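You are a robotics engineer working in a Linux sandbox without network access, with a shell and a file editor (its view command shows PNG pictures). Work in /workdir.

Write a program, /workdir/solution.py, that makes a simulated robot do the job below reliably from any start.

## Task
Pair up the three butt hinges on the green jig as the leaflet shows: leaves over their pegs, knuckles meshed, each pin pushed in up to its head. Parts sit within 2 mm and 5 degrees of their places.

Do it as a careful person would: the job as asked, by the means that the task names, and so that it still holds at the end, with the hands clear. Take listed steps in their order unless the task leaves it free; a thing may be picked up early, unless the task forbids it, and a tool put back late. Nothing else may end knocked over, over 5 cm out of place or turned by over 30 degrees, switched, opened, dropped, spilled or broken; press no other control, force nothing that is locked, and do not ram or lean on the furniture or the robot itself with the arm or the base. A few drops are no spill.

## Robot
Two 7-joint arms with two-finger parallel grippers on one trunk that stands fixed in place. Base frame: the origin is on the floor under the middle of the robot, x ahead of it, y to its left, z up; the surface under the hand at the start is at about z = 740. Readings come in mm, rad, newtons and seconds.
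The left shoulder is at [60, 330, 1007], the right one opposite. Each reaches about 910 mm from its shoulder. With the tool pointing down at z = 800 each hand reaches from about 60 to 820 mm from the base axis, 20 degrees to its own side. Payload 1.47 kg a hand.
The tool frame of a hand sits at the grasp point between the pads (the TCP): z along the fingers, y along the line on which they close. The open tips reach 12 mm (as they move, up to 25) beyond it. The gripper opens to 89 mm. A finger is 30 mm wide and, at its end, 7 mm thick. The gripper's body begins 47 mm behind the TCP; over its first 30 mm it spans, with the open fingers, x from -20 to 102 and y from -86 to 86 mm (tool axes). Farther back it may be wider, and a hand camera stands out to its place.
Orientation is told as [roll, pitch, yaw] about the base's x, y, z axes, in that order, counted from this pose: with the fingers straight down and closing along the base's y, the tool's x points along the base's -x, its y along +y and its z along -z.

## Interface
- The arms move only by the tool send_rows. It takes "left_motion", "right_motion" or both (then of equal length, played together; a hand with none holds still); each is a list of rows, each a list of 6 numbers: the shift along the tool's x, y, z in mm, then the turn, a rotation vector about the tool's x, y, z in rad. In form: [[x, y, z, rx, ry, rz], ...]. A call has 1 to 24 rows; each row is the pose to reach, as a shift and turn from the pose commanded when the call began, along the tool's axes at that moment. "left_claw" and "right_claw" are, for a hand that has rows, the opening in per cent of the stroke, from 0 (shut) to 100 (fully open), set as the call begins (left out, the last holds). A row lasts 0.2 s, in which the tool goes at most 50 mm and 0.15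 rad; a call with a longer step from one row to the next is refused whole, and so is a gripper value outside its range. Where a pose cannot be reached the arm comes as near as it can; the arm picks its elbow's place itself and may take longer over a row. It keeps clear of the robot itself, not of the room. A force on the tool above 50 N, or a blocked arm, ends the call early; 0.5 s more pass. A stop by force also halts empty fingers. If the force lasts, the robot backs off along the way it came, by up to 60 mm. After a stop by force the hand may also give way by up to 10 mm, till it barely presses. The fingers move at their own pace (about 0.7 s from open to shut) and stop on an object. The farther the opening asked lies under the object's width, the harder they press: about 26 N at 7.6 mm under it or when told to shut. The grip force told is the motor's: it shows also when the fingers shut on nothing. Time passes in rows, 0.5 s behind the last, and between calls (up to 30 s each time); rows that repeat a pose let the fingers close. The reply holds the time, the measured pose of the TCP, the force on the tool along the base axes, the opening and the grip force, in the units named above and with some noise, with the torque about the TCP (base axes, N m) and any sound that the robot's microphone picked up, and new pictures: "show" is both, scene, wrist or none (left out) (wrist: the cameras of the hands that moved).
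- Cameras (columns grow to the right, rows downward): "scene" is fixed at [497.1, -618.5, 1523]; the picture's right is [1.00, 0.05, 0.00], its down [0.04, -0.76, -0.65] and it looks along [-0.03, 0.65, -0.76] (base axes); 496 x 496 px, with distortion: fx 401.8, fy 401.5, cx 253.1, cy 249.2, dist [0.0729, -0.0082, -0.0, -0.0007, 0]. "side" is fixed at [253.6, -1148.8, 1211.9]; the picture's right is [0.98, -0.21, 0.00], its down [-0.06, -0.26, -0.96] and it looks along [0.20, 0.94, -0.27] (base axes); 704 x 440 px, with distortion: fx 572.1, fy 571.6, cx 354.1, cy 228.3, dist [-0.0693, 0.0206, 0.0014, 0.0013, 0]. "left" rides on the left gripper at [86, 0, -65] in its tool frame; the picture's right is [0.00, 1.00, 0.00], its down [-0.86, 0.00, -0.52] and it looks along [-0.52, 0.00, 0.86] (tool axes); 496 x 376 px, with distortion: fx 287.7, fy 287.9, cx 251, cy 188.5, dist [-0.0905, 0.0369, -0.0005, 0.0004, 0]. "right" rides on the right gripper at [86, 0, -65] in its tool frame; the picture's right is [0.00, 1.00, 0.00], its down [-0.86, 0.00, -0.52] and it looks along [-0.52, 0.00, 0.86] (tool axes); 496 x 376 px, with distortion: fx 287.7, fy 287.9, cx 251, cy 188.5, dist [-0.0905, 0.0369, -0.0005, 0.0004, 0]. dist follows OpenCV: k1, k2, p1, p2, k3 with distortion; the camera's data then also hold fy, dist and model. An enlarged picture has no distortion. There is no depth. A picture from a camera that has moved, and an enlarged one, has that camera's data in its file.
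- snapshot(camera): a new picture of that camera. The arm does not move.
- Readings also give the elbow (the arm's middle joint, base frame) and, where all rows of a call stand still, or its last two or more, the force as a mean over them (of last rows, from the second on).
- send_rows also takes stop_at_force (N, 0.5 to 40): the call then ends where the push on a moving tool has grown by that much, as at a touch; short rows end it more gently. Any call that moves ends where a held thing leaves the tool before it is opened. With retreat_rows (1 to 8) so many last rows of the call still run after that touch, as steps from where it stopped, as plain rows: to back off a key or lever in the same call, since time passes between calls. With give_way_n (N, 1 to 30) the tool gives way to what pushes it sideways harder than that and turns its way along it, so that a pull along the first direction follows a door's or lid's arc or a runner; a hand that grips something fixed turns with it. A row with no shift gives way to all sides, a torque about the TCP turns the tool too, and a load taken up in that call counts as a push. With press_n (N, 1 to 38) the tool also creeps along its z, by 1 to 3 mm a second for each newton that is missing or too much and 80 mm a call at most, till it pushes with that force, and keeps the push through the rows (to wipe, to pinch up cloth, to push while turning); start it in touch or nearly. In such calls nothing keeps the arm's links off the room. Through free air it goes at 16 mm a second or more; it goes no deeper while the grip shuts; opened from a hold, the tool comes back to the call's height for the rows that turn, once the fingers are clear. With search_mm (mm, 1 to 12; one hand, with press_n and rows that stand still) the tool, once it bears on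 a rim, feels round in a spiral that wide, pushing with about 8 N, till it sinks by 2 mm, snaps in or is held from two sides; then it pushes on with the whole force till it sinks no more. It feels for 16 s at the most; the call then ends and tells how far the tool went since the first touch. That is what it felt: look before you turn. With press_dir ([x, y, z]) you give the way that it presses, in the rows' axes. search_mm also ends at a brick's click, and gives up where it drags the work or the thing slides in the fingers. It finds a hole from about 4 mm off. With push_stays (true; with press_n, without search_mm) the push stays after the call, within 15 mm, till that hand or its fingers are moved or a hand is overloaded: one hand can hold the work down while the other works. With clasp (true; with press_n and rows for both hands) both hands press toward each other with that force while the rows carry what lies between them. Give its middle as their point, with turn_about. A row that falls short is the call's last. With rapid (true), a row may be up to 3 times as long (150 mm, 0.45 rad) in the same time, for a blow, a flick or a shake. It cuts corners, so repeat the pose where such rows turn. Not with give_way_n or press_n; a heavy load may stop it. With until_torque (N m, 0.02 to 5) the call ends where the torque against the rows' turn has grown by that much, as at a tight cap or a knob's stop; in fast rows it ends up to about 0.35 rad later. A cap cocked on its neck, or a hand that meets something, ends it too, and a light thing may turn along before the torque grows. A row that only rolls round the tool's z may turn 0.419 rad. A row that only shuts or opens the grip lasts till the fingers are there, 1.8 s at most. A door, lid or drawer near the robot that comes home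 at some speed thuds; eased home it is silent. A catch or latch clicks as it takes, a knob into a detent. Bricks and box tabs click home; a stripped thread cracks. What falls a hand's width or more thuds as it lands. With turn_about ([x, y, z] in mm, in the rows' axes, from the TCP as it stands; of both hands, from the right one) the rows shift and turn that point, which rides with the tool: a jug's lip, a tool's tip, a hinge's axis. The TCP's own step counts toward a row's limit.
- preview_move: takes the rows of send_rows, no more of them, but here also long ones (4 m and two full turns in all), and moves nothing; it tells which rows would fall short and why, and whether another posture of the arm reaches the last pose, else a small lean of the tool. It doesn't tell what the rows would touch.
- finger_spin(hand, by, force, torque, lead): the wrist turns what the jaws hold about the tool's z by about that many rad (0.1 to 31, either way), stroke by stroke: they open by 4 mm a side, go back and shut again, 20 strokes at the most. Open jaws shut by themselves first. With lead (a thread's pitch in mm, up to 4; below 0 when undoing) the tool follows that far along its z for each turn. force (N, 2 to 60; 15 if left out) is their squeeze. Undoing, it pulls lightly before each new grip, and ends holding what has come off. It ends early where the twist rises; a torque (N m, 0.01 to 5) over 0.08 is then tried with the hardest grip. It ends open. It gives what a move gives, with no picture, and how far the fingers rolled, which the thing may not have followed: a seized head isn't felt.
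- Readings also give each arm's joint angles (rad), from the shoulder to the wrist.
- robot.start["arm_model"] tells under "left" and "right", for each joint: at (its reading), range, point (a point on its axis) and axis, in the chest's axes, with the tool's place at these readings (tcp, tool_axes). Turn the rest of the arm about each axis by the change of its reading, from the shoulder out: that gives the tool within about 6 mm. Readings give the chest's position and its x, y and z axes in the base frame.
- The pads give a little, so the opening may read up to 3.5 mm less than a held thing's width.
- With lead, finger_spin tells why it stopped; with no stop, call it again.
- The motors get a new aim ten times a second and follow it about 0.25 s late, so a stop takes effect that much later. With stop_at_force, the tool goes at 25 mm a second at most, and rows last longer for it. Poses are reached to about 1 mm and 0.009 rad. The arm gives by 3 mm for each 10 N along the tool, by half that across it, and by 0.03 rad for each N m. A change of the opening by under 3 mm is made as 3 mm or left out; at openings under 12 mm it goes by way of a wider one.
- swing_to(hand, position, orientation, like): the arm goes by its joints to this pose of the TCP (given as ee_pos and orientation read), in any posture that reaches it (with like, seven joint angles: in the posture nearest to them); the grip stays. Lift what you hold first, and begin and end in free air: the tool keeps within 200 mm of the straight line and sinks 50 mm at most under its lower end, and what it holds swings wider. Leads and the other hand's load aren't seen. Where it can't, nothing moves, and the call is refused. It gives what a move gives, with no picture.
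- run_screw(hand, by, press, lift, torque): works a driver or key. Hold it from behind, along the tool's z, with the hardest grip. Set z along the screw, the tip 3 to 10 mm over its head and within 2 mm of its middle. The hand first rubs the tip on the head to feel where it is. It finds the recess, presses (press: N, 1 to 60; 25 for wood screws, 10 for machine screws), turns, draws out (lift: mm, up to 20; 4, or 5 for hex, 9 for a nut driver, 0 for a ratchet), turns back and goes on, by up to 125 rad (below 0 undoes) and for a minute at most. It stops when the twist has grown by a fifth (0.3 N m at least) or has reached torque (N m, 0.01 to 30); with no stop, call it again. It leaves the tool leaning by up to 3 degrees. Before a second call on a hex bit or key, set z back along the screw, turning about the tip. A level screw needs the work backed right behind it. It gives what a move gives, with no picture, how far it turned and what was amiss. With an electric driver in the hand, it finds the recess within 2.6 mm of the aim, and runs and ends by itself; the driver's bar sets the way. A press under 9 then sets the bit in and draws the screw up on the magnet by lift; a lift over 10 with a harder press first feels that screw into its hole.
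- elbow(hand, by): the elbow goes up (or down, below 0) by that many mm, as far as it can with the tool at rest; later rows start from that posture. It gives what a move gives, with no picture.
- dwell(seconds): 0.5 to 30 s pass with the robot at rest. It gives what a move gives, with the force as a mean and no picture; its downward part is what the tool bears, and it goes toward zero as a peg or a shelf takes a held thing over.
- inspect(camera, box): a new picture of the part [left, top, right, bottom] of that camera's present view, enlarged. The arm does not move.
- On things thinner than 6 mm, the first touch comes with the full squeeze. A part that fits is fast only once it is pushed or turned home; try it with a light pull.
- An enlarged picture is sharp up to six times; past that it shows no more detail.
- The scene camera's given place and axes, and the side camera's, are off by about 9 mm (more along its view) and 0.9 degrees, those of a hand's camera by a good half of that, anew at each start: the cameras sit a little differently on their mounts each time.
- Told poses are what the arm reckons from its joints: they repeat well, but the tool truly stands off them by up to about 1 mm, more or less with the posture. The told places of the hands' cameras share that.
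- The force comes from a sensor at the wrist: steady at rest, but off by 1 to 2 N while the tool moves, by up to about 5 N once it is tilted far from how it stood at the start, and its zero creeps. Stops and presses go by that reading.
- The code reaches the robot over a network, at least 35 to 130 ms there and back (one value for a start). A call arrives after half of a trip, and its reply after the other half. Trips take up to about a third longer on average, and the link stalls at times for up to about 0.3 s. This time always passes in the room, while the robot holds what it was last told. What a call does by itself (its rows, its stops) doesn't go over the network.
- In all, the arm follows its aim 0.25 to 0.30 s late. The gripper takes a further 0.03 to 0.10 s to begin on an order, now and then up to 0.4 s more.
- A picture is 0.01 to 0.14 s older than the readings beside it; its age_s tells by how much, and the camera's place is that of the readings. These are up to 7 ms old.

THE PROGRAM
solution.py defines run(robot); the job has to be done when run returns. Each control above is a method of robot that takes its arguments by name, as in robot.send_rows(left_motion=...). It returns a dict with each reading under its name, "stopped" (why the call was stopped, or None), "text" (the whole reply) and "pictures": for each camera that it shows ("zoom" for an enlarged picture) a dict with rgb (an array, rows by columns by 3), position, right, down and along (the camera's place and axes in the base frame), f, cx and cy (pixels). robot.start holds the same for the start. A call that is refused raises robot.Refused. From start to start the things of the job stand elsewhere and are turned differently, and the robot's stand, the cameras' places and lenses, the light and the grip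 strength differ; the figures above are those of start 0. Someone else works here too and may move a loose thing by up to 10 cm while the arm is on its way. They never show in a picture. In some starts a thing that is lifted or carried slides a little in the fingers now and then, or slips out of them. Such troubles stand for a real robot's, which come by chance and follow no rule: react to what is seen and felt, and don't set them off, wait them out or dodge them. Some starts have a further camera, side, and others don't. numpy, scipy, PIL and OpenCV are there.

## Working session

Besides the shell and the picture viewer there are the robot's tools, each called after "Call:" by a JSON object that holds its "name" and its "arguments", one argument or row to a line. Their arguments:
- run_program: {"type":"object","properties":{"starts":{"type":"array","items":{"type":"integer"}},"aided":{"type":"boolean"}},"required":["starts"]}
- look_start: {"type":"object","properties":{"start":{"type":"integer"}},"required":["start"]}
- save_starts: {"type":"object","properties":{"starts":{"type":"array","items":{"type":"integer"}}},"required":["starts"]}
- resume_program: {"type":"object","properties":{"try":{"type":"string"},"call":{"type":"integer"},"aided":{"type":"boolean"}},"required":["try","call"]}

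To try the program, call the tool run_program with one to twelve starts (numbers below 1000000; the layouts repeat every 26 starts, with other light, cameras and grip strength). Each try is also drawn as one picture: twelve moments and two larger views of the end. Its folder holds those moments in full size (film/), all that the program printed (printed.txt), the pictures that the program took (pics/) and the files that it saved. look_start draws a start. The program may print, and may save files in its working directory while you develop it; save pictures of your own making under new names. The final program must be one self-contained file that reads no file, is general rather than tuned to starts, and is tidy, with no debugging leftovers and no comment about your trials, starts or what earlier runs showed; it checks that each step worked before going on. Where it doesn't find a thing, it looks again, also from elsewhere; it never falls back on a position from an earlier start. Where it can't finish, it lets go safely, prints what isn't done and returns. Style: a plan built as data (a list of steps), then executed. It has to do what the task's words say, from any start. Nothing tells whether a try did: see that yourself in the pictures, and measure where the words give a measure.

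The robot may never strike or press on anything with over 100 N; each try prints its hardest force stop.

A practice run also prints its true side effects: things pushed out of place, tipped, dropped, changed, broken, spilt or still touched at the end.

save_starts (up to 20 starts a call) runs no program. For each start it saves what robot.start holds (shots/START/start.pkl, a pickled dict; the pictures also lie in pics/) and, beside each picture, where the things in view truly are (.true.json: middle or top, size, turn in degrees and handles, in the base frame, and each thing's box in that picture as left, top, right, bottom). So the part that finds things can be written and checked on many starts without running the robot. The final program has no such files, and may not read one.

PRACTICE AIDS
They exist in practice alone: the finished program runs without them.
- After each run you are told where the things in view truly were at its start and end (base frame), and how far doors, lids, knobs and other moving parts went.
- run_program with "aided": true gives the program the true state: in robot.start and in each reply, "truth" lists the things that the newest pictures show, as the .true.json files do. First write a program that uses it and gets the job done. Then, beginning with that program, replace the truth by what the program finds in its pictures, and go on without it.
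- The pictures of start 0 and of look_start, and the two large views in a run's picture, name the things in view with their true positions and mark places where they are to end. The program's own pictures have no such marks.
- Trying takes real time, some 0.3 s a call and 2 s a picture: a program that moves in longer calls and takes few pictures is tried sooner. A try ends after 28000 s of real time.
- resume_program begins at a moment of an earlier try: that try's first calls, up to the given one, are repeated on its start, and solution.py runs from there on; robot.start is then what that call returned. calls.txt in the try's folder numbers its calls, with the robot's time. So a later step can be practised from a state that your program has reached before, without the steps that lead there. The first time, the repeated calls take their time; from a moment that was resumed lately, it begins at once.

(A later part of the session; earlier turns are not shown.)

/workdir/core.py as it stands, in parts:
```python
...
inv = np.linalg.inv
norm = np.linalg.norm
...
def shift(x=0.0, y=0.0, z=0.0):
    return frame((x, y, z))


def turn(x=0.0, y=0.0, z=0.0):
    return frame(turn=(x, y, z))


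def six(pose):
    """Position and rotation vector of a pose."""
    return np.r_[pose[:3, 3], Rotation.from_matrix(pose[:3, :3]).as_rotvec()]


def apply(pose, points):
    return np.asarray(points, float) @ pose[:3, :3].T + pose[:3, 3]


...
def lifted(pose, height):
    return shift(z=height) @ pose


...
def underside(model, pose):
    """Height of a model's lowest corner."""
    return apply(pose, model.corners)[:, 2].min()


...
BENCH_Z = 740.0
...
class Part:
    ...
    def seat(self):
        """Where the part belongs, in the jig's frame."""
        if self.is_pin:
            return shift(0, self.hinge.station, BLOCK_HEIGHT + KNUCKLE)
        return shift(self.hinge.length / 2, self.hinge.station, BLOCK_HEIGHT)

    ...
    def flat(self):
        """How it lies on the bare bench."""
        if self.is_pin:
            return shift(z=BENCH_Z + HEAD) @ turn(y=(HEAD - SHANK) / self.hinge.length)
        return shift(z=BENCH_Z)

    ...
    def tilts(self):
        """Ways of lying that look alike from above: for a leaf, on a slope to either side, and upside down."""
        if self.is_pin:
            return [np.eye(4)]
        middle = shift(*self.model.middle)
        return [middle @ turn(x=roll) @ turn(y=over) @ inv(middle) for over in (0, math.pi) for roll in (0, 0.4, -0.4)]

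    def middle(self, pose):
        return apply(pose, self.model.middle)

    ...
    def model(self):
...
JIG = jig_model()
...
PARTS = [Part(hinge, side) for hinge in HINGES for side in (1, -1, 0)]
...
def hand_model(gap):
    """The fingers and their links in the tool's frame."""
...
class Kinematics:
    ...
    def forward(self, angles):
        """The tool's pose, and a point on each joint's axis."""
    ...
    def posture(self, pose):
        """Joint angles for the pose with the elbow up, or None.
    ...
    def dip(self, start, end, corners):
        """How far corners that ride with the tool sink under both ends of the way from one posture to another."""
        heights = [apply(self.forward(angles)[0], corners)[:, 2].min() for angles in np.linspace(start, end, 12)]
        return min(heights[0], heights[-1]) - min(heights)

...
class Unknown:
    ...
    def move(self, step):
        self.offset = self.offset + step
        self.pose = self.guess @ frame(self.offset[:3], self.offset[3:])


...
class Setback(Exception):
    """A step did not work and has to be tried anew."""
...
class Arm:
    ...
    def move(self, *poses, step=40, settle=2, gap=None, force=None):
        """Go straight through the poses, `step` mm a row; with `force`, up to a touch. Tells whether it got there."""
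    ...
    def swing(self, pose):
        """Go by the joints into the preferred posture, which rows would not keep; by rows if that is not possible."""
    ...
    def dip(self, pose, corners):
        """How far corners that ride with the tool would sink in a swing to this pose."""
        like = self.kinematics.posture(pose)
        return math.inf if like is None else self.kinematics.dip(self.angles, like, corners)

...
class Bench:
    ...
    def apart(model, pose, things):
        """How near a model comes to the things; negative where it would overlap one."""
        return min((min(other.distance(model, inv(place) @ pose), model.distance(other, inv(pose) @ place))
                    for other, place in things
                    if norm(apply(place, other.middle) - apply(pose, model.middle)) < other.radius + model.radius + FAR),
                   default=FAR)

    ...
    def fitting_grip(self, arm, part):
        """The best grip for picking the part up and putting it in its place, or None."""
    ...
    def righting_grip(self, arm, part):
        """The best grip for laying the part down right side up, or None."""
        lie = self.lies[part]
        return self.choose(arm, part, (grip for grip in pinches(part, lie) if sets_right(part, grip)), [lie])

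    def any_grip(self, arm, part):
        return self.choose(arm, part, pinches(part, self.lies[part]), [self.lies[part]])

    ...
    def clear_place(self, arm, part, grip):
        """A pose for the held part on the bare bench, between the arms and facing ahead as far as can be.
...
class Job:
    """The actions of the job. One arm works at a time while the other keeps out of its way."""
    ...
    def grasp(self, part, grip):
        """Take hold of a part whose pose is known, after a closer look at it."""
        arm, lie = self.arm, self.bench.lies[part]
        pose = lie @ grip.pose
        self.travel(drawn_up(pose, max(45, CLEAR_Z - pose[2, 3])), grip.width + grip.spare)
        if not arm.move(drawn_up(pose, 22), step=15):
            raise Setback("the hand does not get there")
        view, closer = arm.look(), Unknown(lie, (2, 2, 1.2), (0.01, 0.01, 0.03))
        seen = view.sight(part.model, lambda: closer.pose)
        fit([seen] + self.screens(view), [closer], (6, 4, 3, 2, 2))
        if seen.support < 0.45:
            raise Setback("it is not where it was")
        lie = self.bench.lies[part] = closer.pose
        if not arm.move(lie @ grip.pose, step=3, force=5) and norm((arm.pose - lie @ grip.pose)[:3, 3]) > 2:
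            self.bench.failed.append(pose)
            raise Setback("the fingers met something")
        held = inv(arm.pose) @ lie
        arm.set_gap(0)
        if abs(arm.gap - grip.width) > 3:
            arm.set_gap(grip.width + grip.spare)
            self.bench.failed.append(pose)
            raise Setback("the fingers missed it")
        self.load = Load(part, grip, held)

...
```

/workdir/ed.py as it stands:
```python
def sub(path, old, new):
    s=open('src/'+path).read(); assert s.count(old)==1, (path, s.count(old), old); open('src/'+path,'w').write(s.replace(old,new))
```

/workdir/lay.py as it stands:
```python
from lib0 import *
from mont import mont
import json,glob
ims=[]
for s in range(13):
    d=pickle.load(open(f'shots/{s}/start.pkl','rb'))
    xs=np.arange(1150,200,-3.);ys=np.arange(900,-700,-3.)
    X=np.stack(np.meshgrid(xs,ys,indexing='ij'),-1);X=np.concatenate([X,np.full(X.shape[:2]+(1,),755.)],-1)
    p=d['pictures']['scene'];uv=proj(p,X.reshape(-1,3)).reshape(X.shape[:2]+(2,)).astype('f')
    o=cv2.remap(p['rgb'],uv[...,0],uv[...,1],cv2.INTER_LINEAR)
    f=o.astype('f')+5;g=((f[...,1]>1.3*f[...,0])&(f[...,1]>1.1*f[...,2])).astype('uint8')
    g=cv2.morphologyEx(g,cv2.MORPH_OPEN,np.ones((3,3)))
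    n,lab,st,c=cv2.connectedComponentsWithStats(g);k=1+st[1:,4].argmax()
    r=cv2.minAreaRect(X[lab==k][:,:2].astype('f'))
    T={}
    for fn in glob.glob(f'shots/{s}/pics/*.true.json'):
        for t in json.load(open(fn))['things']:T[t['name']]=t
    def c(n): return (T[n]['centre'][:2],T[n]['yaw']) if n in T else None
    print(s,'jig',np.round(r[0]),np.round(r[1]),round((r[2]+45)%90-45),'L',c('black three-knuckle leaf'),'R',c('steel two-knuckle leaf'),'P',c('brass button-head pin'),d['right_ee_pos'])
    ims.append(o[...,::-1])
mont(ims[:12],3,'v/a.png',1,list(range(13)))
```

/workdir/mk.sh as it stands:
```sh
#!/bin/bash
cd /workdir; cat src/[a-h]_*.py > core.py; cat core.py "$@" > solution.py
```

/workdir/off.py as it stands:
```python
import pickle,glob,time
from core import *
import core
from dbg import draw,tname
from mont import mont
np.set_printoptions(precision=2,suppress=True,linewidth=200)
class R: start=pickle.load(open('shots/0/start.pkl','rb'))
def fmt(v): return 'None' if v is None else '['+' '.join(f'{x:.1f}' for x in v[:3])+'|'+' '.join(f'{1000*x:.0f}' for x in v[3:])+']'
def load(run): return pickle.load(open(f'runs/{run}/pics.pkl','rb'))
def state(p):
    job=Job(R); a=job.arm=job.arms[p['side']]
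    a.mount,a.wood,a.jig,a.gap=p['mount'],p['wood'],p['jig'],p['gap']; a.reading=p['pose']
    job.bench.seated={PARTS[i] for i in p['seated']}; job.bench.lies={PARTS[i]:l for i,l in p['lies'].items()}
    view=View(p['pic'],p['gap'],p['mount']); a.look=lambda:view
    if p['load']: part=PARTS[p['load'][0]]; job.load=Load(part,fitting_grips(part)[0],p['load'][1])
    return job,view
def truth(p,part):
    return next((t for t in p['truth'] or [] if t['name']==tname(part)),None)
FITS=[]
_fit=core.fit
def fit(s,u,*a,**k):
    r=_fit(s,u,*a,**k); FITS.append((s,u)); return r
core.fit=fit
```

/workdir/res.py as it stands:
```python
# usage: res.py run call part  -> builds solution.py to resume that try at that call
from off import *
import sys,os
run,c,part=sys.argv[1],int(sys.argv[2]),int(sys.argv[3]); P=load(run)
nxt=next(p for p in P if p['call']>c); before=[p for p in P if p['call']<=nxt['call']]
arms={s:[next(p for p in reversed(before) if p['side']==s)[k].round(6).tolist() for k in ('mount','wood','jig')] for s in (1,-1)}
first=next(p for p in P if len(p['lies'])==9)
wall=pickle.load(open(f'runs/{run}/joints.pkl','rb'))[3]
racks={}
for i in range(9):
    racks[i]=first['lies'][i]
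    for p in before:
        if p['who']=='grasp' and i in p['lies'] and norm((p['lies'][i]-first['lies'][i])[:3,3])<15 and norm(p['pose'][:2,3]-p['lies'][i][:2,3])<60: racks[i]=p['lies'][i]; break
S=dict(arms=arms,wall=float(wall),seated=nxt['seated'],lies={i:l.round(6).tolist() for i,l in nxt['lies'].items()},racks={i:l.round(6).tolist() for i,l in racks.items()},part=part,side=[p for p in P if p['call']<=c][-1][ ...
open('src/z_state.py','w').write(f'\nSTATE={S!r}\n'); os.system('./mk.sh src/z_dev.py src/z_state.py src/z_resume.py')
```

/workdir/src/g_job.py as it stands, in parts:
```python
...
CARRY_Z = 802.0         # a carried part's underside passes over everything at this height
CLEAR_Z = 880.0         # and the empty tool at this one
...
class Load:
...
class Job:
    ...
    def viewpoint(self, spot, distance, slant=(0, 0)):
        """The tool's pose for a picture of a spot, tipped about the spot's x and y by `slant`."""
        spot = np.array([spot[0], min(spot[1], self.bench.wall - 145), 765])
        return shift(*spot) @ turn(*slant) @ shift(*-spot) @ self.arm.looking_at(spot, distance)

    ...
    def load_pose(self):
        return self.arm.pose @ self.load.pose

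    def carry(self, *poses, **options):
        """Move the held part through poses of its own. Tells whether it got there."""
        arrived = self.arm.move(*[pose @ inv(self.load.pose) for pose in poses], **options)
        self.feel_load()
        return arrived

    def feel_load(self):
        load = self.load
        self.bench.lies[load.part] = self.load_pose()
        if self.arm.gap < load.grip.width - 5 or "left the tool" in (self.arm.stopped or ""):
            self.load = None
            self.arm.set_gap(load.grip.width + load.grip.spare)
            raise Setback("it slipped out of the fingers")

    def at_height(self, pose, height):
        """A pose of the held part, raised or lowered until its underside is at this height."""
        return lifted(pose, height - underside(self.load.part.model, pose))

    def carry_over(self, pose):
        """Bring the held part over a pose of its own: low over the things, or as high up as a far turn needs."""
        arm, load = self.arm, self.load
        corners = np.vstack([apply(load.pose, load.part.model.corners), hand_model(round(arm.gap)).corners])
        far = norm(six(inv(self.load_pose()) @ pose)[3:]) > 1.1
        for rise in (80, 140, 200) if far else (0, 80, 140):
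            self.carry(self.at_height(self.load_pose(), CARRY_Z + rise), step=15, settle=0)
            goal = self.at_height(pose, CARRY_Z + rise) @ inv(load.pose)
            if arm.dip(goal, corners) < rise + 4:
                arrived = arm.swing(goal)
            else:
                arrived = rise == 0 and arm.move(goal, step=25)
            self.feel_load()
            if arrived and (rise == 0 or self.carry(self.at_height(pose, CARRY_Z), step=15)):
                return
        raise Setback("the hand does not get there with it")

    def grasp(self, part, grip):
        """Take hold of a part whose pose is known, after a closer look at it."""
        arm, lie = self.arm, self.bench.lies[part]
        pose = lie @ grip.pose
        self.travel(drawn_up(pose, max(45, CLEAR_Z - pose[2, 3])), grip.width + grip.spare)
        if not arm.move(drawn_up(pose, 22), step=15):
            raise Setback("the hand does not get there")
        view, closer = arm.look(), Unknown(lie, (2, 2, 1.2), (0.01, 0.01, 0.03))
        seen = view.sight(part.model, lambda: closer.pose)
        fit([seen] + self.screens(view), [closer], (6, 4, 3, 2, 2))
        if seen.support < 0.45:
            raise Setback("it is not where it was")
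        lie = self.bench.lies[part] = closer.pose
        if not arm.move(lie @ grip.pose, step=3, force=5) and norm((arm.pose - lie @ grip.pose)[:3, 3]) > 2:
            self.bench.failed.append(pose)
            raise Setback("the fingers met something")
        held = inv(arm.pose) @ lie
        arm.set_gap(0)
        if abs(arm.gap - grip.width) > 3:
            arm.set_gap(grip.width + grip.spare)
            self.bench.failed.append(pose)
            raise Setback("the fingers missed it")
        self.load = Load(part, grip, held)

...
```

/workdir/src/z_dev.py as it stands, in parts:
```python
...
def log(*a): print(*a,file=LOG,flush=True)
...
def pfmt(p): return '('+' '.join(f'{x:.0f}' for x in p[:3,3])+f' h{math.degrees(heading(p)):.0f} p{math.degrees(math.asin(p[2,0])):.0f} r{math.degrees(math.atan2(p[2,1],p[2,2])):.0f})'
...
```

```bash
cd /workdir; grep -l REFUSED runs/*/dev.txt; python - <<'E'
from ed import sub
s=open('src/g_job.py').read()
a=s.index('    def carry_over(self, pose):'); b=s.index('    def grasp(self, part, grip):')
s=s[:a]+'''    def carry_over(self, pose):
        """Bring the held part over a pose of its own, low over the things if it can."""
        far = norm(six(inv(self.load_pose()) @ pose)[3:]) > 1.1
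        if not ((not far and self.carry_low(pose)) or self.carry_high(pose)):
            raise Setback("the hand does not get there with it")

    def carry_low(self, pose):
        arm, load = self.arm, self.load
        self.carry(self.at_height(self.load_pose(), CARRY_Z), step=15, settle=0)
        corners = np.vstack([apply(load.pose, load.part.model.corners), hand_model(round(arm.gap)).corners])
        goal = self.at_height(pose, CARRY_Z) @ inv(load.pose)
        arrived = arm.swing(goal) if arm.dip(goal, corners) < 4 else arm.move(goal, step=25)
        self.feel_load()
        return arrived

    def carry_high(self, pose):
        """Go by way of an easy posture, from which the wrist can turn either way."""
        self.carry(self.at_height(self.load_pose(), CLEAR_Z), step=15, settle=0)
        between = (self.load_pose()[:3, 3] + pose[:3, 3]) / 2
        for goal in (self.viewpoint(between, 300), self.at_height(pose, CLEAR_Z) @ inv(self.load.pose)):
            arrived = self.arm.swing(goal)
            self.feel_load()
        return arrived and self.carry(self.at_height(pose, CARRY_Z), step=15)

'''+s[b:]
open('src/g_job.py','w').write(s)
E
./mk.sh; cat > t26.py <<'E'
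from off import *
P=load('040_start27'); p=next(p for p in P if p['call']>100); job,v=state(p); rng=np.random.default_rng(0); job.bench.wall=540
for a in job.arms.values(): a.jig=p['jig']
out=[]
for n in range(60):
    part=PARTS[rng.integers(9)]; job.arm=arm=job.arms[part.side or -1]; job.bench.lies={}
    lie=shift(rng.uniform(400,620),arm.side*rng.uniform(-50,300))@turn(z=rng.uniform(-3.14,3.14))@part.flat@part.tilts[0 if part.is_pin else rng.choice([0,3])]
    lie=lifted(lie,BENCH_Z-underside(part.model,lie)); job.bench.lies[part]=lie
    grip=job.bench.fitting_grip(arm,part) if lie[2,2]>0 else None; pose=arm.jig@part.seat@shift(x=-(part.hinge.length+12)*part.is_pin)
    if not grip:
        grip=job.bench.righting_grip(arm,part) or job.bench.any_grip(arm,part)
        if not grip: print('none'); continue
        pose=job.bench.clear_place(arm,part,grip)
    job.load=Load(part,grip,inv(grip.pose))
    if norm(six(inv(lie)@pose)[3:])<1.1: continue
    corners=np.vstack([apply(job.load.pose,part.model.corners),hand_model(round(grip.width)).corners])
    way=[job.at_height(lie,CLEAR_Z)@grip.pose,job.viewpoint((lie[:3,3]+pose[:3,3])/2,300),job.at_height(pose,CLEAR_Z)@grip.pose]
    q=[arm.kinematics.posture(w) for w in way]
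    if any(x is None for x in q): print(part,[x is None for x in q]); continue
    low=[min(apply(arm.kinematics.forward(x)[0],corners)[:,2].min() for x in np.linspace(a,b,20)) for a,b in ((q[0],q[1]),(q[1],q[2]),(q[0],q[2]))]
    print(part,np.round(low),'z',round(way[1][2,3]),'j7',[round(x[6],1) for x in q])
E
time python t26.py
```

```text
runs/024_start4/dev.txt
runs/024_start6/dev.txt
runs/030_start12/dev.txt
runs/035_start12/dev.txt
runs/035_start2/dev.txt
runs/039_start27/dev.txt
runs/040_start27/dev.txt
runs/042_start27/dev.txt
steel two-knuckle leaf [880. 880. 880.] z 966 j7 [np.float64(-2.7), np.float64(0.9), np.float64(2.2)]
brass pin [849. 880. 811.] z 966 j7 [np.float64(-3.0), np.float64(0.8), np.float64(1.2)]
brass two-knuckle leaf [880. 880. 880.] z 964 j7 [np.float64(-2.4), np.float64(1.2), np.float64(2.2)]
steel two-knuckle leaf [880. 880. 872.] z 960 j7 [np.float64(2.0), np.float64(1.3), np.float64(0.8)]
brass three-knuckle leaf [880. 880. 880.] z 967 j7 [np.float64(0.2), np.float64(1.2), np.float64(2.2)]
brass pin [834. 880. 794.] z 965 j7 [np.float64(-2.7), np.float64(1.1), np.float64(1.5)]
black two-knuckle leaf [880. 880. 880.] z 967 j7 [np.float64(-2.4), np.float64(0.9), np.float64(2.2)]
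brass three-knuckle leaf [872. 880. 852.] z 965 j7 [np.float64(3.0), np.float64(0.8), np.float64(0.7)]
brass two-knuckle leaf [879. 880. 867.] z 965 j7 [np.float64(2.3), np.float64(0.8), np.float64(0.7)]
black three-knuckle leaf [880. 880. 880.] z 969 j7 [np.float64(0.4), np.float64(0.7), np.float64(2.2)]
steel pin [811. 880. 762.] z 967 j7 [np.float64(-2.2), np.float64(1.2), np.float64(1.7)]
black three-knuckle leaf [865. 880. 874.] z 964 j7 [np.float64(-1.8), np.float64(1.2), np.float64(0.8)]
steel three-knuckle leaf [880. 880. 880.] z 969 j7 [np.float64(-2.2), np.float64(0.6), np.float64(2.2)]
brass three-knuckle leaf [880. 880. 880.] z 966 j7 [np.float64(0.4), np.float64(1.0), np.float64(2.2)]
steel pin [866. 880. 860.] z 966 j7 [np.float64(2.7), np.float64(0.9), np.float64(1.7)]
steel three-knuckle leaf [870. 880. 842.] z 963 j7 [np.float64(3.0), np.float64(0.6), np.float64(0.5)]
steel two-knuckle leaf [852. 880. 836.] z 961 j7 [np.float64(-2.2), np.float64(1.1), np.float64(0.8)]
steel pin [803. 880. 755.] z 965 j7 [np.float64(-2.5), np.float64(1.2), np.float64(1.7)]
black three-knuckle leaf [859. 880. 841.] z 961 j7 [np.float64(-2.7), np.float64(1.2), np.float64(0.8)]
steel three-knuckle leaf [857. 880. 834.] z 965 j7 [np.float64(-2.9), np.float64(0.9), np.float64(0.5)]
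brass pin [814. 880. 768.] z 966 j7 [np.float64(-2.3), np.float64(1.1), np.float64(1.7)]
black two-knuckle leaf [880. 880. 880.] z 966 j7 [np.float64(0.1), np.float64(1.0), np.float64(2.2)]
brass two-knuckle leaf [857. 880. 832.] z 962 j7 [np.float64(-2.7), np.float64(1.1), np.float64(0.7)]
brass pin [817. 880. 768.] z 966 j7 [np.float64(-2.3), np.float64(1.0), np.float64(1.7)]
steel three-knuckle leaf [880. 880. 849.] z 962 j7 [np.float64(2.7), np.float64(1.0), np.float64(0.5)]
steel three-knuckle leaf [880. 880. 880.] z 966 j7 [np.float64(0.0), np.float64(1.2), np.float64(2.2)]
steel pin [866. 880. 861.] z 966 j7 [np.float64(2.6), np.float64(0.9), np.float64(1.7)]
steel three-knuckle leaf [880. 880. 880.] z 968 j7 [np.float64(-1.4), np.float64(1.0), np.float64(2.2)]
steel pin [880. 880. 874.] z 965 j7 [np.float64(2.0), np.float64(1.0), np.float64(1.6)]
brass two-knuckle leaf [854. 880. 840.] z 966 j7 [np.float64(-2.5), np.float64(0.8), np.float64(0.7)]
brass two-knuckle leaf [880. 880. 880.] z 966 j7 [np.float64(1.9), np.float64(0.7), np.float64(0.7)]
steel two-knuckle leaf [880. 880. 880.] z 967 j7 [np.float64(-2.4), np.float64(0.8), np.float64(2.2)]
black pin [835. 880. 791.] z 966 j7 [np.float64(-2.4), np.float64(0.7), np.float64(1.7)]
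black pin [850. 880. 808.] z 968 j7 [np.float64(-2.0), np.float64(0.7), np.float64(1.7)]
steel pin [800. 880. 753.] z 966 j7 [np.float64(-2.5), np.float64(1.2), np.float64(1.7)]
brass pin [832. 880. 796.] z 965 j7 [np.float64(-2.5), np.float64(1.2), np.float64(1.5)]
brass two-knuckle leaf [880. 880. 880.] z 967 j7 [np.float64(-2.0), np.float64(1.2), np.float64(2.2)]
brass pin [831. 880. 788.] z 966 j7 [np.float64(-2.7), np.float64(0.9), np.float64(1.5)]
steel two-knuckle leaf [867. 880. 879.] z 964 j7 [np.float64(-1.6), np.float64(1.2), np.float64(0.8)]
steel two-knuckle leaf [865. 880. 871.] z 960 j7 [np.float64(-1.3), np.float64(1.4), np.float64(0.8)]
steel three-knuckle leaf [880. 880. 880.] z 968 j7 [np.float64(-1.5), np.float64(0.7), np.float64(2.2)]
black pin [868. 880. 874.] z 967 j7 [np.float64(2.6), np.float64(0.6), np.float64(1.7)]
real	0m48.033s
user	0m47.115s
sys	0m0.190s
```

```bash
cd /workdir; for r in 024_start4 024_start6 030_start12 035_start12 035_start2 039_start27; do echo $r; grep -v "^   f" runs/$r/dev.txt | grep -B1 -A2 REFUSED | cut -c1-150 | head -9; done; python res.py 040_start27 118 1
```

```text
024_start4
   c69 gap 44.5 F [-0.1, -0.5, 0.4] 
   REFUSED swing_to it found no way there; nothing moved
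   c72 CROSS r dip 0 [ 0.27  0.21 -0.1 ] -> [2.77 0.29 0.42] like [-0.03 -0.21  0.42] err [0.1 -0.6 -1.7|6 6 1] True
  HELD c73 [0.1 -0.4 0.0|2 1 0] sups 82 57 50 truth-est [ 0.2  0.7 -0.5] yaw -0 tilt 0 
024_start6
   c297 gap 38.4 F [0.5, 0.1, 0.2] 
   REFUSED swing_to it found no way there; nothing moved
   c300 CROSS r dip 0 [ 1.11  1.99 -0.38] -> [ 1.02  1.94 -0.96] like [-0.01 -0.04  0.23] err [1.0 -0.2 0.1|-2 4 1] True
  HELD c301 [-0.0 0.9 -0.7|-2 8 -3] sups 79 42 47 truth-est [0.1 0.2 0.2] yaw 0 tilt 0 
030_start12
== lay the brass two-knuckle leaf over its pegs call 196 t 289.5
   REFUSED swing_to it found no way there; nothing moved
  RECOG c204 brass two-knuckle leaf q 0.93 (504 -163 762 h-2 p0 r0) truth-est [ 0.7  0.  -0.5] yaw -0 tilt 0
  GRIP right True #3 lean 0.15 roll -0.14 spare 10 ease 1.00
035_start12
  RECOG c369 brass three-knuckle leaf q 0.60 (522 -163 762 h178 p-0 r-0) truth-est [124.6 298.2  -0.9] yaw 2 tilt 133
   REFUSED swing_to it found no way there; nothing moved
  RECOG c375 brass three-knuckle leaf q 0.67 (522 -163 762 h178 p-0 r-0) truth-est [125.  298.3  -1. ] yaw 2 tilt 133
  GRIP left fitting_grip None
035_start2
== lay the steel two-knuckle leaf over its pegs call 257 t 529.7
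   REFUSED swing_to it found no way there; nothing moved
   c258 examine r [447.5 260.1 938.4] err [-151.7 153.9 53.6|-69 120 -81] F [2.7, 7.3, 0.0] gap 88.8 stopped in row 7 (left hand): the force on the to
SETBACK c258 lay the steel two-knuckle leaf over its pegs : Setback the hand does not get there
039_start27
  RECOG c302 steel three-knuckle leaf q 0.47 v2 (739 -252 758 h-179 p3 r109) truth-est [-107.1  346.7   -3.6] yaw 172 tilt 26
   REFUSED swing_to it found no way there; nothing moved
  RECOG c309 steel three-knuckle leaf q 0.40 v4 (741 -248 775 h3 p-4 r-105) truth-est [-106.5  352.5    9.8] yaw -10 tilt 26
  RECOG c320 steel three-knuckle leaf q 0.73 v2 (635 90 760 h-9 p25 r3) truth-est [-1.2  0.6  1.3] yaw 2 tilt 26
```

Call:
{"name": "resume_program", "arguments": {
  "try": "040_start27",
  "call": 118,
  "aided": true
}}

```text
start 27: the program ran to its end; ended at 432 s after 104 calls; force stops 0; side effects: none; picture: runs/043_start27/film.png
truly, at the start (base frame, mm): steel three-knuckle leaf middle [543.0, 152.0, 768.0], turned 82.0 degrees; steel two-knuckle leaf middle [578.0, -256.0, 768.0], turned -123.0 degrees; steel button-head pin middle [745.0, -251.0, 765.0], turned -90.0 degrees; brass three-knuckle leaf middle [564.0, 294.0, 768.0], turned 82.0 degrees; brass two-knuckle leaf middle [539.0, -317.0, 768.0], turned -123.0 degrees; brass button-head pin middle [739.0, -301.0, 765.0], turned -90.0 degrees; black three-knuckle leaf middle [554.0, 223.0, 768.0], turned 82.0 degrees; black two-knuckle leaf middle [617.0, -196.0, 768.0], turned -123.0 degrees; black button-head pin middle [733.0, -351.0, 765.0], turned -90.0 degrees; parts board middle [578.0, -256.0, 751.0], turned -123.0 degrees; grooved roller middle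 [579.0, -550.0, 748.0], turned -90.0 degrees; parts board middle [554.0, 223.0, 751.0], turned -98.0 degrees; pin cradle middle [737.0, -301.0, 752.0], turned -90.0 degrees; grooved roller middle [564.0, -625.0, 748.0], turned -90.0 degrees; grooved roller middle [649.0, -595.0, 748.0], turned -90.0 degrees
truly, at the end (base frame, mm): steel three-knuckle leaf middle [714.0, 104.0, 780.0], turned 90.0 degrees; steel two-knuckle leaf middle [714.0, 72.0, 780.0], turned -90.0 degrees; steel button-head pin middle [745.0, -251.0, 765.0], turned -90.0 degrees; brass three-knuckle leaf middle [564.0, 294.0, 768.0], turned 82.0 degrees; brass two-knuckle leaf middle [539.0, -317.0, 768.0], turned -123.0 degrees; brass button-head pin middle [739.0, -301.0, 765.0], turned -90.0 degrees; black three-knuckle leaf middle [554.0, 223.0, 768.0], turned 82.0 degrees; black two-knuckle leaf middle [616.0, -197.0, 768.0], turned -125.0 degrees; black button-head pin middle [733.0, -351.0, 765.0], turned -90.0 degrees; parts board middle [554.0, 223.0, 751.0], turned -98.0 degrees; parts board middle [578.0, -256.0, 751.0], turned -123.0 degrees; grooved roller middle [579.0, -550.0, 748.0], turned -90.0 degrees; grooved roller middle [564.0, -625.0, 748.0], turned -90.0 degrees
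Could not lay the steel two-knuckle leaf over its pegs: it is not where it was.
Could not lay the steel two-knuckle leaf over its pegs: it is not where it was.
All three hinges are paired up.
```

```bash
cd /workdir; grep -v "^   f" runs/043_start27/dev.txt | grep -B6 -A1 "SETBACK" | cut -c1-170 | head -24; cat > src/z_move.py <<'E'

# ======== development: parts are not where they were seen
RNG=[None]; FOUND=set()
def astray(job,part):
    for _ in range(50):
        a,r=RNG[0].uniform(0,6.28),RNG[0].uniform(30,100); lie=job.bench.lies[part]
        new=shift(r*math.cos(a),r*math.sin(a))@lie@turn(z=RNG[0].uniform(-.4,.4))
        if all(norm(o.middle(l)-part.middle(new))>55 for o,l in job.bench.lies.items() if o!=part) and job.bench.apart(part.model,new,[(JIG,job.arm.jig)])>5:
            job.bench.lies[part]=new; log('SETBACK INJECT astray',part,pfmt(lie),pfmt(new)); return
_find=Job.find
def find(job,part):
    if RNG[0] is None: RNG[0]=np.random.default_rng(int(abs(job.arm.robot.start['left_ee_pos'][0]*10)))
    first=part not in FOUND; FOUND.add(part); u=RNG[0].random()
    if first and u<0.6: astray(job,part)
    _find(job,part)
    if first and u>0.6:
        job.bench.racks[part]=job.bench.lies[part]; job.bench.handled.add(part); astray(job,part)
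Job.find=find
E
./mk.sh src/z_dev.py src/z_move.py
```

```text
  RECOG c8 steel two-knuckle leaf q 0.78 v2 (617 -139 759 h-76 p4 r162) truth-est [ 0.  -0.8  0.2] yaw 179 tilt 158
  RECOG c14 steel two-knuckle leaf q 0.84 v2 (617 -139 760 h-76 p4 r161) truth-est [ 0.  -0.9  0.1] yaw 179 tilt 158
  RECOG c20 steel two-knuckle leaf q 0.79 v4 (617 -139 760 h-76 p4 r162) truth-est [ 0.1 -0.8 -0.2] yaw 179 tilt 158
  GRIP right fitting_grip None
  GRIP left fitting_grip None
  GRIP right righting_grip yaw -2.89 lean -0.60 roll 0.07 width 19 spare 10 ease 1.00
SETBACK c24 lay the steel two-knuckle leaf over its pegs : Setback it is not where it was
== lay the steel two-knuckle leaf over its pegs call 24 t 276.5
  RECOG c31 steel two-knuckle leaf q 0.82 v2 (617 -139 760 h-76 p4 r162) truth-est [ 0.  -0.8 -0. ] yaw 179 tilt 158
  RECOG c38 steel two-knuckle leaf q 0.79 v4 (617 -139 760 h-76 p4 r162) truth-est [-0.  -0.8  0.1] yaw 179 tilt 158
  GRIP right fitting_grip None
  GRIP left fitting_grip None
  GRIP right righting_grip yaw -2.89 lean -0.60 roll 0.07 width 19 spare 10 ease 1.00
SETBACK c42 lay the steel two-knuckle leaf over its pegs : Setback it is not where it was
== lay the steel two-knuckle leaf over its pegs call 42 t 313.7
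```

Call:
{"name": "run_program", "arguments": {
  "starts": [28,30,33],
  "aided": true
}}

```text
start 28: the program ran to its end; ended at 709 s after 464 calls; force stops 0; side effects: none; picture: runs/044_start28/film.png
truly, at the start (base frame, mm): steel three-knuckle leaf middle [535.0, 74.0, 768.0], turned 111.0 degrees; steel two-knuckle leaf middle [490.0, -315.0, 768.0], turned -124.0 degrees; steel button-head pin middle [692.0, -271.0, 765.0], turned -81.0 degrees; brass three-knuckle leaf middle [485.0, 208.0, 768.0], turned 111.0 degrees; brass two-knuckle leaf middle [450.0, -374.0, 768.0], turned -124.0 degrees; brass button-head pin middle [694.0, -321.0, 765.0], turned -81.0 degrees; black three-knuckle leaf middle [510.0, 141.0, 768.0], turned 111.0 degrees; black two-knuckle leaf middle [531.0, -255.0, 768.0], turned -124.0 degrees; black button-head pin middle [696.0, -372.0, 765.0], turned -81.0 degrees; parts board middle [510.0, 141.0, 751.0], turned -69.0 degrees; parts board middle [490.0, -315.0, 751.0], turned -124.0 degrees; pin cradle middle [692.0, -321.0, 752.0], turned -81.0 degrees
truly, at the end (base frame, mm): steel three-knuckle leaf middle [664.0, 104.0, 780.0], turned 90.0 degrees; steel two-knuckle leaf middle [664.0, 72.0, 780.0], turned -90.0 degrees; steel button-head pin middle [658.0, 88.0, 780.0], turned -90.0 degrees; brass three-knuckle leaf middle [658.0, 4.0, 780.0], turned 90.0 degrees; brass two-knuckle leaf middle [658.0, -24.0, 780.0], turned -90.0 degrees; brass button-head pin middle [652.0, -10.0, 780.0], turned -89.0 degrees; black three-knuckle leaf middle [652.0, -95.0, 780.0], turned 91.0 degrees; black two-knuckle leaf middle [652.0, -121.0, 780.0], turned -90.0 degrees; black button-head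 pin middle [646.0, -108.0, 780.0], turned -90.0 degrees; parts board middle [490.0, -315.0, 751.0], turned -124.0 degrees; parts board middle [510.0, 141.0, 751.0], turned -70.0 degrees; grooved roller middle [529.0, -550.0, 748.0], turned -90.0 degrees; pin cradle middle [692.0, -321.0, 752.0], turned -81.0 degrees; grooved roller middle [514.0, -625.0, 748.0], turned -90.0 degrees; grooved roller middle [599.0, -595.0, 748.0], turned -90.0 degrees
Could not lay the steel three-knuckle leaf over its pegs: it is not where it was.
Could not lay the steel two-knuckle leaf over its pegs: it is not where it was.
Could not push the steel pin in up to its head: it is not where it was.
Could not lay the brass two-knuckle leaf over its pegs: it is not where it was.
Could not push the black pin in up to its head: it is not where it was.
All three hinges are paired up.

start 30: the program ran to its end; ended at 711 s after 441 calls; force stops 0; side effects: none; picture: runs/044_start30/film.png
truly, at the start (base frame, mm): steel three-knuckle leaf middle [518.0, 31.0, 768.0], turned 100.0 degrees; steel two-knuckle leaf middle [453.0, -242.0, 768.0], turned -96.0 degrees; steel button-head pin middle [672.0, -284.0, 765.0], turned -64.0 degrees; brass three-knuckle leaf middle [493.0, 173.0, 768.0], turned 100.0 degrees; brass two-knuckle leaf middle [446.0, -313.0, 768.0], turned -96.0 degrees; brass button-head pin middle [688.0, -332.0, 765.0], turned -64.0 degrees; black three-knuckle leaf middle [505.0, 102.0, 768.0], turned 100.0 degrees; black two-knuckle leaf middle [460.0, -170.0, 768.0], turned -96.0 degrees; black button-head pin middle [705.0, -379.0, 765.0], turned -64.0 degrees; parts board middle [505.0, 102.0, 751.0], turned -80.0 degrees; parts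 board middle [453.0, -242.0, 751.0], turned -96.0 degrees; pin cradle middle [686.0, -332.0, 752.0], turned -64.0 degrees; grooved roller middle [579.0, -600.0, 748.0], turned -90.0 degrees
truly, at the end (base frame, mm): steel three-knuckle leaf middle [714.0, 54.0, 780.0], turned 90.0 degrees; steel two-knuckle leaf middle [714.0, 22.0, 780.0], turned -90.0 degrees; steel button-head pin middle [708.0, 38.0, 780.0], turned -90.0 degrees; brass three-knuckle leaf middle [708.0, -46.0, 780.0], turned 90.0 degrees; brass two-knuckle leaf middle [708.0, -75.0, 780.0], turned -90.0 degrees; brass button-head pin middle [701.0, -60.0, 780.0], turned -90.0 degrees; black three-knuckle leaf middle [702.0, -145.0, 780.0], turned 90.0 degrees; black two-knuckle leaf middle [702.0, -171.0, 780.0], turned -90.0 degrees; black button-head pin middle [695.0, -158.0, 780.0], turned -90.0 degrees; parts board middle [453.0, -242.0, 751.0], turned -96.0 degrees; parts board middle [505.0, 102.0, 751.0], turned -80.0 degrees; grooved roller middle [579.0, -600.0, 748.0], turned -90.0 degrees; pin cradle middle [686.0, -333.0, 752.0], turned -64.0 degrees; grooved roller middle [564.0, -675.0, 748.0], turned -90.0 degrees
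Could not lay the steel three-knuckle leaf over its pegs: it is not where it was.
Could not push the brass pin in up to its head: it is not where it was.
Could not lay the black two-knuckle leaf over its pegs: it is not where it was.
Could not push the black pin in up to its head: it is not where it was.
All three hinges are paired up.

start 33: the program ran to its end; ended at 777 s after 503 calls; force stops 0; side effects: none; picture: runs/044_start33/film.png
truly, at the start (base frame, mm): steel three-knuckle leaf middle [580.0, 228.0, 768.0], turned 124.0 degrees; steel two-knuckle leaf middle [586.0, -152.0, 768.0], turned -95.0 degrees; steel button-head pin middle [737.0, -145.0, 765.0], turned -80.0 degrees; brass three-knuckle leaf middle [499.0, 347.0, 768.0], turned 124.0 degrees; brass two-knuckle leaf middle [580.0, -224.0, 768.0], turned -95.0 degrees; brass button-head pin middle [739.0, -195.0, 765.0], turned -80.0 degrees; black three-knuckle leaf middle [540.0, 288.0, 768.0], turned 124.0 degrees; black two-knuckle leaf middle [592.0, -80.0, 768.0], turned -95.0 degrees; black button-head pin middle [742.0, -245.0, 765.0], turned -80.0 degrees; parts board middle [540.0, 288.0, 751.0], turned -56.0 degrees; parts board middle [586.0, -152.0, 751.0], turned -95.0 degrees; leaflet middle [927.0, 189.0, 873.0], turned -85.0 degrees
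truly, at the end (base frame, mm): steel three-knuckle leaf middle [714.0, 204.0, 780.0], turned 90.0 degrees; steel two-knuckle leaf middle [714.0, 172.0, 780.0], turned -90.0 degrees; steel button-head pin middle [707.0, 188.0, 780.0], turned -90.0 degrees; brass three-knuckle leaf middle [708.0, 105.0, 780.0], turned 90.0 degrees; brass two-knuckle leaf middle [708.0, 75.0, 780.0], turned -90.0 degrees; brass button-head pin middle [701.0, 90.0, 780.0], turned -90.0 degrees; black three-knuckle leaf middle [702.0, 5.0, 780.0], turned 90.0 degrees; black two-knuckle leaf middle [702.0, -21.0, 780.0], turned -91.0 degrees; black button-head pin middle [695.0, -8.0, 780.0], turned -90.0 degrees; parts board middle [540.0, 288.0, 751.0], turned -56.0 degrees; parts board middle [586.0, -152.0, 751.0], turned -95.0 degrees; grooved roller middle [579.0, -450.0, 748.0], turned -90.0 degrees; grooved roller middle [564.0, -525.0, 748.0], turned -90.0 degrees
Could not lay the steel three-knuckle leaf over its pegs: it is not where it was.
Could not lay the steel two-knuckle leaf over its pegs: it is not where it was.
Could not lay the brass two-knuckle leaf over its pegs: it is not where it was.
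Could not push the brass pin in up to its head: it is not where it was.
Could not lay the black three-knuckle leaf over its pegs: it is not where it was.
Could not lay the black two-knuckle leaf over its pegs: it is not where it was.
Could not push the black pin in up to its head: it is not where it was.
All three hinges are paired up.
```

```bash
cd /workdir; grep "grasp \[" runs/043_start27/dev.txt | head -5; grep -h "grasp \[" runs/03[5-9]*/dev.txt runs/04[0-3]*/dev.txt | awk '{print $NF}' | sort | head -30 | tr '\n' ' '; echo; echo moved; grep -h -B1 "not where it was" runs/044*/dev.txt | grep "grasp \[" | awk '{print $NF}' | tr '\n' ' '; f=$(grep "grasp \[" runs/043_start27/dev.txt | head -1 | awk '{print $1}' | tr -d f); python -c "
import cv2;cv2.imwrite('v/a.png',cv2.imread('runs/043_start27/f%03d.jpg'%$f))"
```

```text
   f122 grasp [1.0 -0.9 -0.0|0 -19 -2]  sup 0.43/1.0
   f159 grasp [0.9 -0.3 -0.1|2 -17 1]  sup 0.42/1.0
   f196 grasp [0.9 -0.6 0.3|-0 -2 3]  sup 0.46/1.0
   f221 grasp [-0.6 -0.6 -0.1|1 7 -2]  sup 0.79/1.0
0.25/1.0 0.26/1.0 0.32/0.8 0.33/0.8 0.33/1.0 0.36/0.7 0.36/0.8 0.36/1.0 0.37/0.8 0.42/0.7 0.42/1.0 0.43/1.0 0.43/1.0 0.44/0.8 0.44/1.0 0.45/1.0 0.46/1.0 0.47/1.0 0.49/0.6 0.49/1.0 0.50/1.0 0.51/1.0 0.51/1.0 0.54/1.0 0.60/1.0 0.61/0.8 0.61/1.0 0.65/1.0 0.65/1.0 0.65/1.0 
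moved
0.07/1.0 0.17/1.0 0.02/1.0 0.09/1.0 0.15/1.0 0.10/1.0 0.01/1.0 0.05/1.0 0.14/1.0 0.14/1.0 0.08/1.0 0.06/1.0 0.06/1.0 0.10/1.0 0.18/0.9 0.11/1.0 
```

View /workdir/v/a.png

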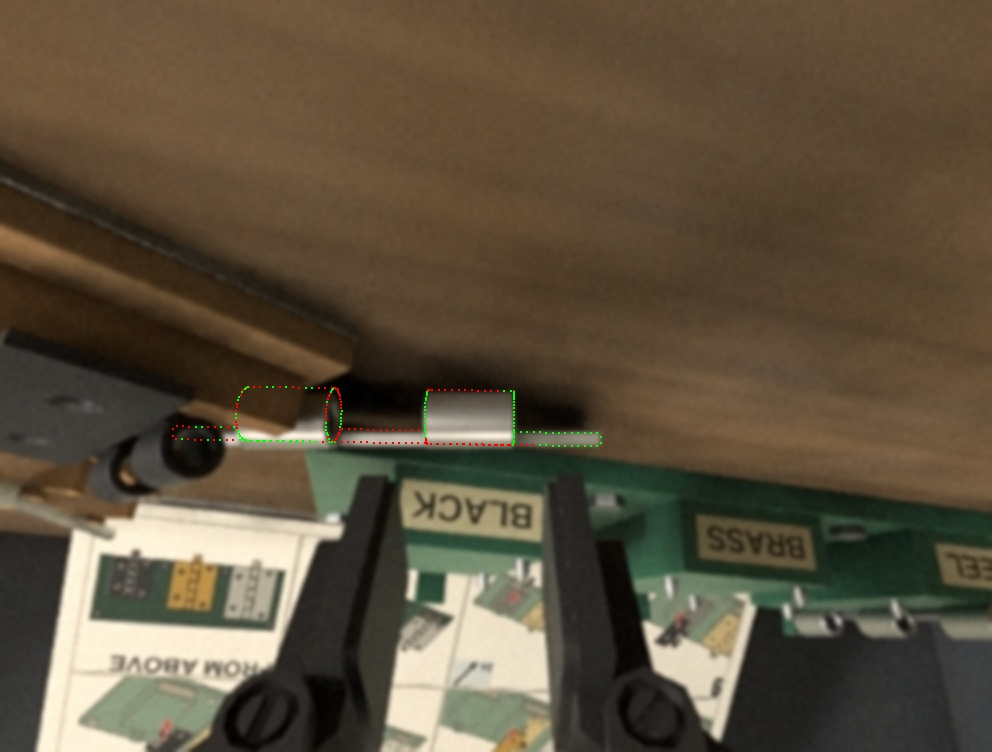

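```bash
cd /workdir; for f in runs/03[5-9]*/dev.txt runs/04[0-3]*/dev.txt; do grep "RECOG\|grasp \[" $f | awk -v f=$f '/RECOG/{l=$0} /grasp \[/{split($NF,a,"/"); if(a[1]<0.46) print substr(f,6,11), $NF, substr(l,9,120)}'; done
```

```text
035_start12 0.25/1.0 c121 steel two-knuckle leaf q 0.65 (558 -34 760 h-164 p15 r-178) truth-est [2.5 0.6 9.1] yaw 178 tilt 20
035_start12 0.33/1.0 c132 steel two-knuckle leaf q 0.76 (558 -33 761 h-164 p18 r178) truth-est [3.3 0.2 9.6] yaw 178 tilt 20
035_start12 0.26/1.0 c143 steel two-knuckle leaf q 0.74 (558 -34 760 h-164 p18 r178) truth-est [ 3.4  0.4 10. ] yaw 178 tilt 20
035_start12 0.32/0.8 c401 brass three-knuckle leaf q 0.61 (520 117 743 h-1 p-0 r-180) truth-est [126.8  18.7  30.2] yaw -179 tilt 133
035_start2/ 0.36/0.7 c110 steel two-knuckle leaf q 0.62 (612 54 763 h175 p-12 r-157) truth-est [-0.4  2.8 -0.8] yaw 168 tilt 40
035_start2/ 0.42/0.7 c130 steel two-knuckle leaf q 0.63 (612 54 763 h175 p-12 r-156) truth-est [-0.3  2.9 -0.7] yaw 168 tilt 40
035_start4/ 0.45/1.0 c282 brass three-knuckle leaf q 0.63 (708 -62 784 h180 p1 r-178) truth-est [-14.8  45.4  -8. ] yaw 2 tilt 120
035_start4/ 0.33/0.8 c418 brass three-knuckle leaf q 0.63 (743 -61 787 h-179 p-4 r-177) truth-est [-50.6  44.4 -10.1] yaw 1 tilt 120
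035_start4/ 0.36/0.8 c602 brass three-knuckle leaf q 0.63 (743 -61 787 h-179 p-4 r-177) truth-est [-50.5  44.5 -10.4] yaw 1 tilt 120
035_start4/ 0.37/0.8 c659 brass three-knuckle leaf q 0.62 (743 -61 787 h-179 p-4 r-178) truth-est [-50.7  44.5 -10.2] yaw 1 tilt 120
035_start4/ 0.44/0.8 c691 brass three-knuckle leaf q 0.61 (743 -61 787 h-179 p-3 r-177) truth-est [-50.5  44.4  -9.8] yaw 1 tilt 120
040_start27 0.44/1.0 c137 steel two-knuckle leaf q 0.80 v4 (617 -139 760 h-76 p4 r162) truth-est [ 0.1 -0.8  0.1] yaw 179 tilt 158
040_start29 0.43/1.0 c443 black three-knuckle leaf q 0.79 v4 (500 16 739 h-0 p-0 r-7) truth-est [-0.6 -0.6  2.1] yaw 0 tilt 0
040_start35 0.36/1.0 c946 black two-knuckle leaf q 0.62 v4 (825 -684 743 h-101 p-5 r-68) truth-est [-137.6  540.9  -12.9] yaw -103 tilt 166
043_start27 0.43/1.0 c20 steel two-knuckle leaf q 0.79 v4 (617 -139 760 h-76 p4 r162) truth-est [ 0.1 -0.8 -0.2] yaw 179 tilt 158
043_start27 0.42/1.0 c38 steel two-knuckle leaf q 0.79 v4 (617 -139 760 h-76 p4 r162) truth-est [-0.  -0.8  0.1] yaw 179 tilt 158
```

```bash
cd /workdir; python - <<'E'
from ed import sub
sub('g_job.py','if seen.support < 0.45:','if seen.support < 0.4:')
E
./mk.sh; python -m pyflakes core.py 2>&1 | head; awk 'length>120{print FILENAME":"FNR": "length": "$0}' src/[a-h]_*.py; python - <<'E'
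import re,ast
s=open('/workdir/core.py').read(); t=ast.parse(s)
names=set()
for n in ast.walk(t):
    if isinstance(n,(ast.FunctionDef,ast.ClassDef)): names.add(n.name)
    elif isinstance(n,ast.Name) and isinstance(n.ctx,ast.Store): names.add(n.id)
    elif isinstance(n,ast.Attribute) and isinstance(n.ctx,ast.Store): names.add(n.attr)
    elif isinstance(n,ast.alias): names.add(n.asname or n.name)
    elif isinstance(n,ast.arg): names.add(n.arg)
print([n for n in names if len(re.findall(r'\b'+n+r'\b',s))<2])
for f in ast.walk(t):
    if isinstance(f,ast.FunctionDef):
        st={n.id for n in ast.walk(f) if isinstance(n,ast.Name) and isinstance(n.ctx,ast.Store)}|{a.arg for a in f.args.args}
        ld={n.id for n in ast.walk(f) if isinstance(n,ast.Name) and isinstance(n.ctx,ast.Load)}
        if st-ld-{'_','self'}: print(f.name,st-ld)
E
python lay.py 2>/dev/null | head -20
```

```text
python3.13: No module named pyflakes
src/a_geometry.py:335: 125:             np.vstack([block((-13, 13), (y + 1, y + 21), (tip - 37, tip - 50)), block((-13, 13), (y, y + 45), (tip - 65,))])]
src/b_arm.py:18: 123:         for point, rotation in zip(self.points, Rotation.from_rotvec(self.axes * (angles - self.at)[:, None]).as_matrix()):
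src/b_arm.py:47: 124:             return np.r_[six(inv(pose) @ now) * np.repeat((0.1, 30), 3), (angles - liked)[[2, 4]] * (1, 0.3), 0.03 * beyond]
src/b_arm.py:49: 128:         found = least_squares(errors, liked.clip(lowest + 0.1, highest - 0.1), bounds=(lowest, highest), ftol=1e-3, max_nfev=60)
src/c_vision.py:22: 128:         self.lens = np.array([[picture["f"], 0, picture["cx"]], [0, picture.get("fy", picture["f"]), picture["cy"]], [0, 0, 1]])
src/c_vision.py:64: 128:             slope = norm(profile[:, 2:] - profile[:, :-2], axis=2) / (0.3 + np.median(norm(image[1::8] - image[:-1:8], axis=2)))
src/c_vision.py:135: 126:                     columns.append(1000 * ((sighting.view.pixels(apply(sighting.place(), points)) - pixels) * normals).sum(1))
src/d_search.py:22: 123:     """How much each pixel looks like a finish, the jig's green or plain grey; the fingers and known things are blanked."""
src/d_search.py:51: 122:             cv2.warpPerspective(tint(view, wood, name, known), view.lens @ inv(view.camera)[:3] @ to_base, (cells, cells),
src/d_search.py:87: 131:     lines = [view.pixels(apply(inv(view.camera) @ seat, np.c_[-reach, 0 * reach + y, 0 * reach])) for y in (-11, 11, -1.5, 0, 1.5)]
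src/f_grips.py:73: 122:             (10, 5), (0, 0.3, -0.3, 0.6, -0.6), (0, 0.13, -0.13, 0.35, -0.35), (6, 4, 2.3), pairs, (0, 11, -11), (1, -1)):
src/f_grips.py:140: 121:         return [(other.model, jig @ other.seat) for other in PARTS if other in self.seated and other.hinge == part.hinge]
src/f_grips.py:158: 121:                     if norm(apply(place, other.middle) - apply(pose, model.middle)) < other.radius + model.radius + FAR),
src/g_job.py:404: 122:         helper.swing(helper.looking_at(apply(helper.jig @ part.seat, (-30, 0, 5)), 300, -0.25, helper.side * math.pi / 2))
['attempt', '__str__']
line_up {'attempt'}
0 jig [661.  39.] [300. 114.] 0 L ([413.0, 198.0], 61.0) R ([466.0, -189.0], -123.0) P ([681.0, -212.0], -94.0) [419.6, -195.0, 1068.6]
1 jig [732.   6.] [300. 117.] 0 L ([554.0, 223.0], 82.0) R ([578.0, -256.0], -123.0) P ([739.0, -301.0], -90.0) [575.4, -328.8, 1019.5]
2 jig [670.   6.] [323. 128.] -3 L ([510.0, 141.0], 111.0) R ([490.0, -315.0], -124.0) P ([694.0, -321.0], -81.0) [374.8, -271.3, 1085.5]
3 jig [696. 153.] [252. 117.] 0 L ([515.0, 380.0], 53.0) R ([422.0, -161.0], -107.0) P ([701.0, -208.0], -84.0) [452.0, -666.0, 1011.6]
4 jig [ 706. -183.] [54. 84.] 0 L ([505.0, 102.0], 100.0) R ([453.0, -242.0], -96.0) P ([688.0, -332.0], -64.0) [417.2, -307.0, 1011.8]
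5 jig [763.  24.] [294. 126.] 0 L ([724.0, 389.0], 70.0) R ([600.0, -262.0], -66.0) P ([749.0, -226.0], -90.0) [350.7, -604.8, 1027.0]
6 jig [728. -21.] [297. 121.] -2 L ([695.0, 324.0], 93.0) R ([505.0, -233.0], -81.0) P ([678.0, -292.0], -80.0) [360.1, -153.5, 1100.3]
7 jig [707.  90.] [326. 125.] -1 L ([540.0, 288.0], 124.0) R ([586.0, -152.0], -95.0) P ([739.0, -195.0], -80.0) [432.2, -165.1, 1055.2]
8 jig [723. -57.] [315. 124.] -2 L ([696.0, 267.0], 90.0) R ([577.0, -351.0], -75.0) P ([734.0, -317.0], -83.0) [306.7, -645.2, 1008.3]
9 jig [732.  49.] [299. 117.] -1 L ([578.0, 294.0], 113.0) R ([573.0, -202.0], -122.0) P ([743.0, -243.0], -84.0) [406.4, -221.1, 1049.3]
10 jig [695.  -6.] [123. 294.] 0 L ([458.0, 142.0], 109.0) R ([485.0, -192.0], -100.0) P ([660.0, -297.0], -85.0) [435.2, -310.1, 1004.1]
11 jig [ 672. -100.] [111. 117.] 0 L ([435.0, 176.0], 67.0) R ([415.0, -235.0], -108.0) P ([617.0, -275.0], -97.0) [411.9, -294.3, 1057.3]
12 jig [664.  68.] [291. 114.] 0 L ([561.0, 354.0], 107.0) R ([506.0, -105.0], -92.0) P ([652.0, -179.0], -65.0) [435.2, -158.2, 1051.1]
```

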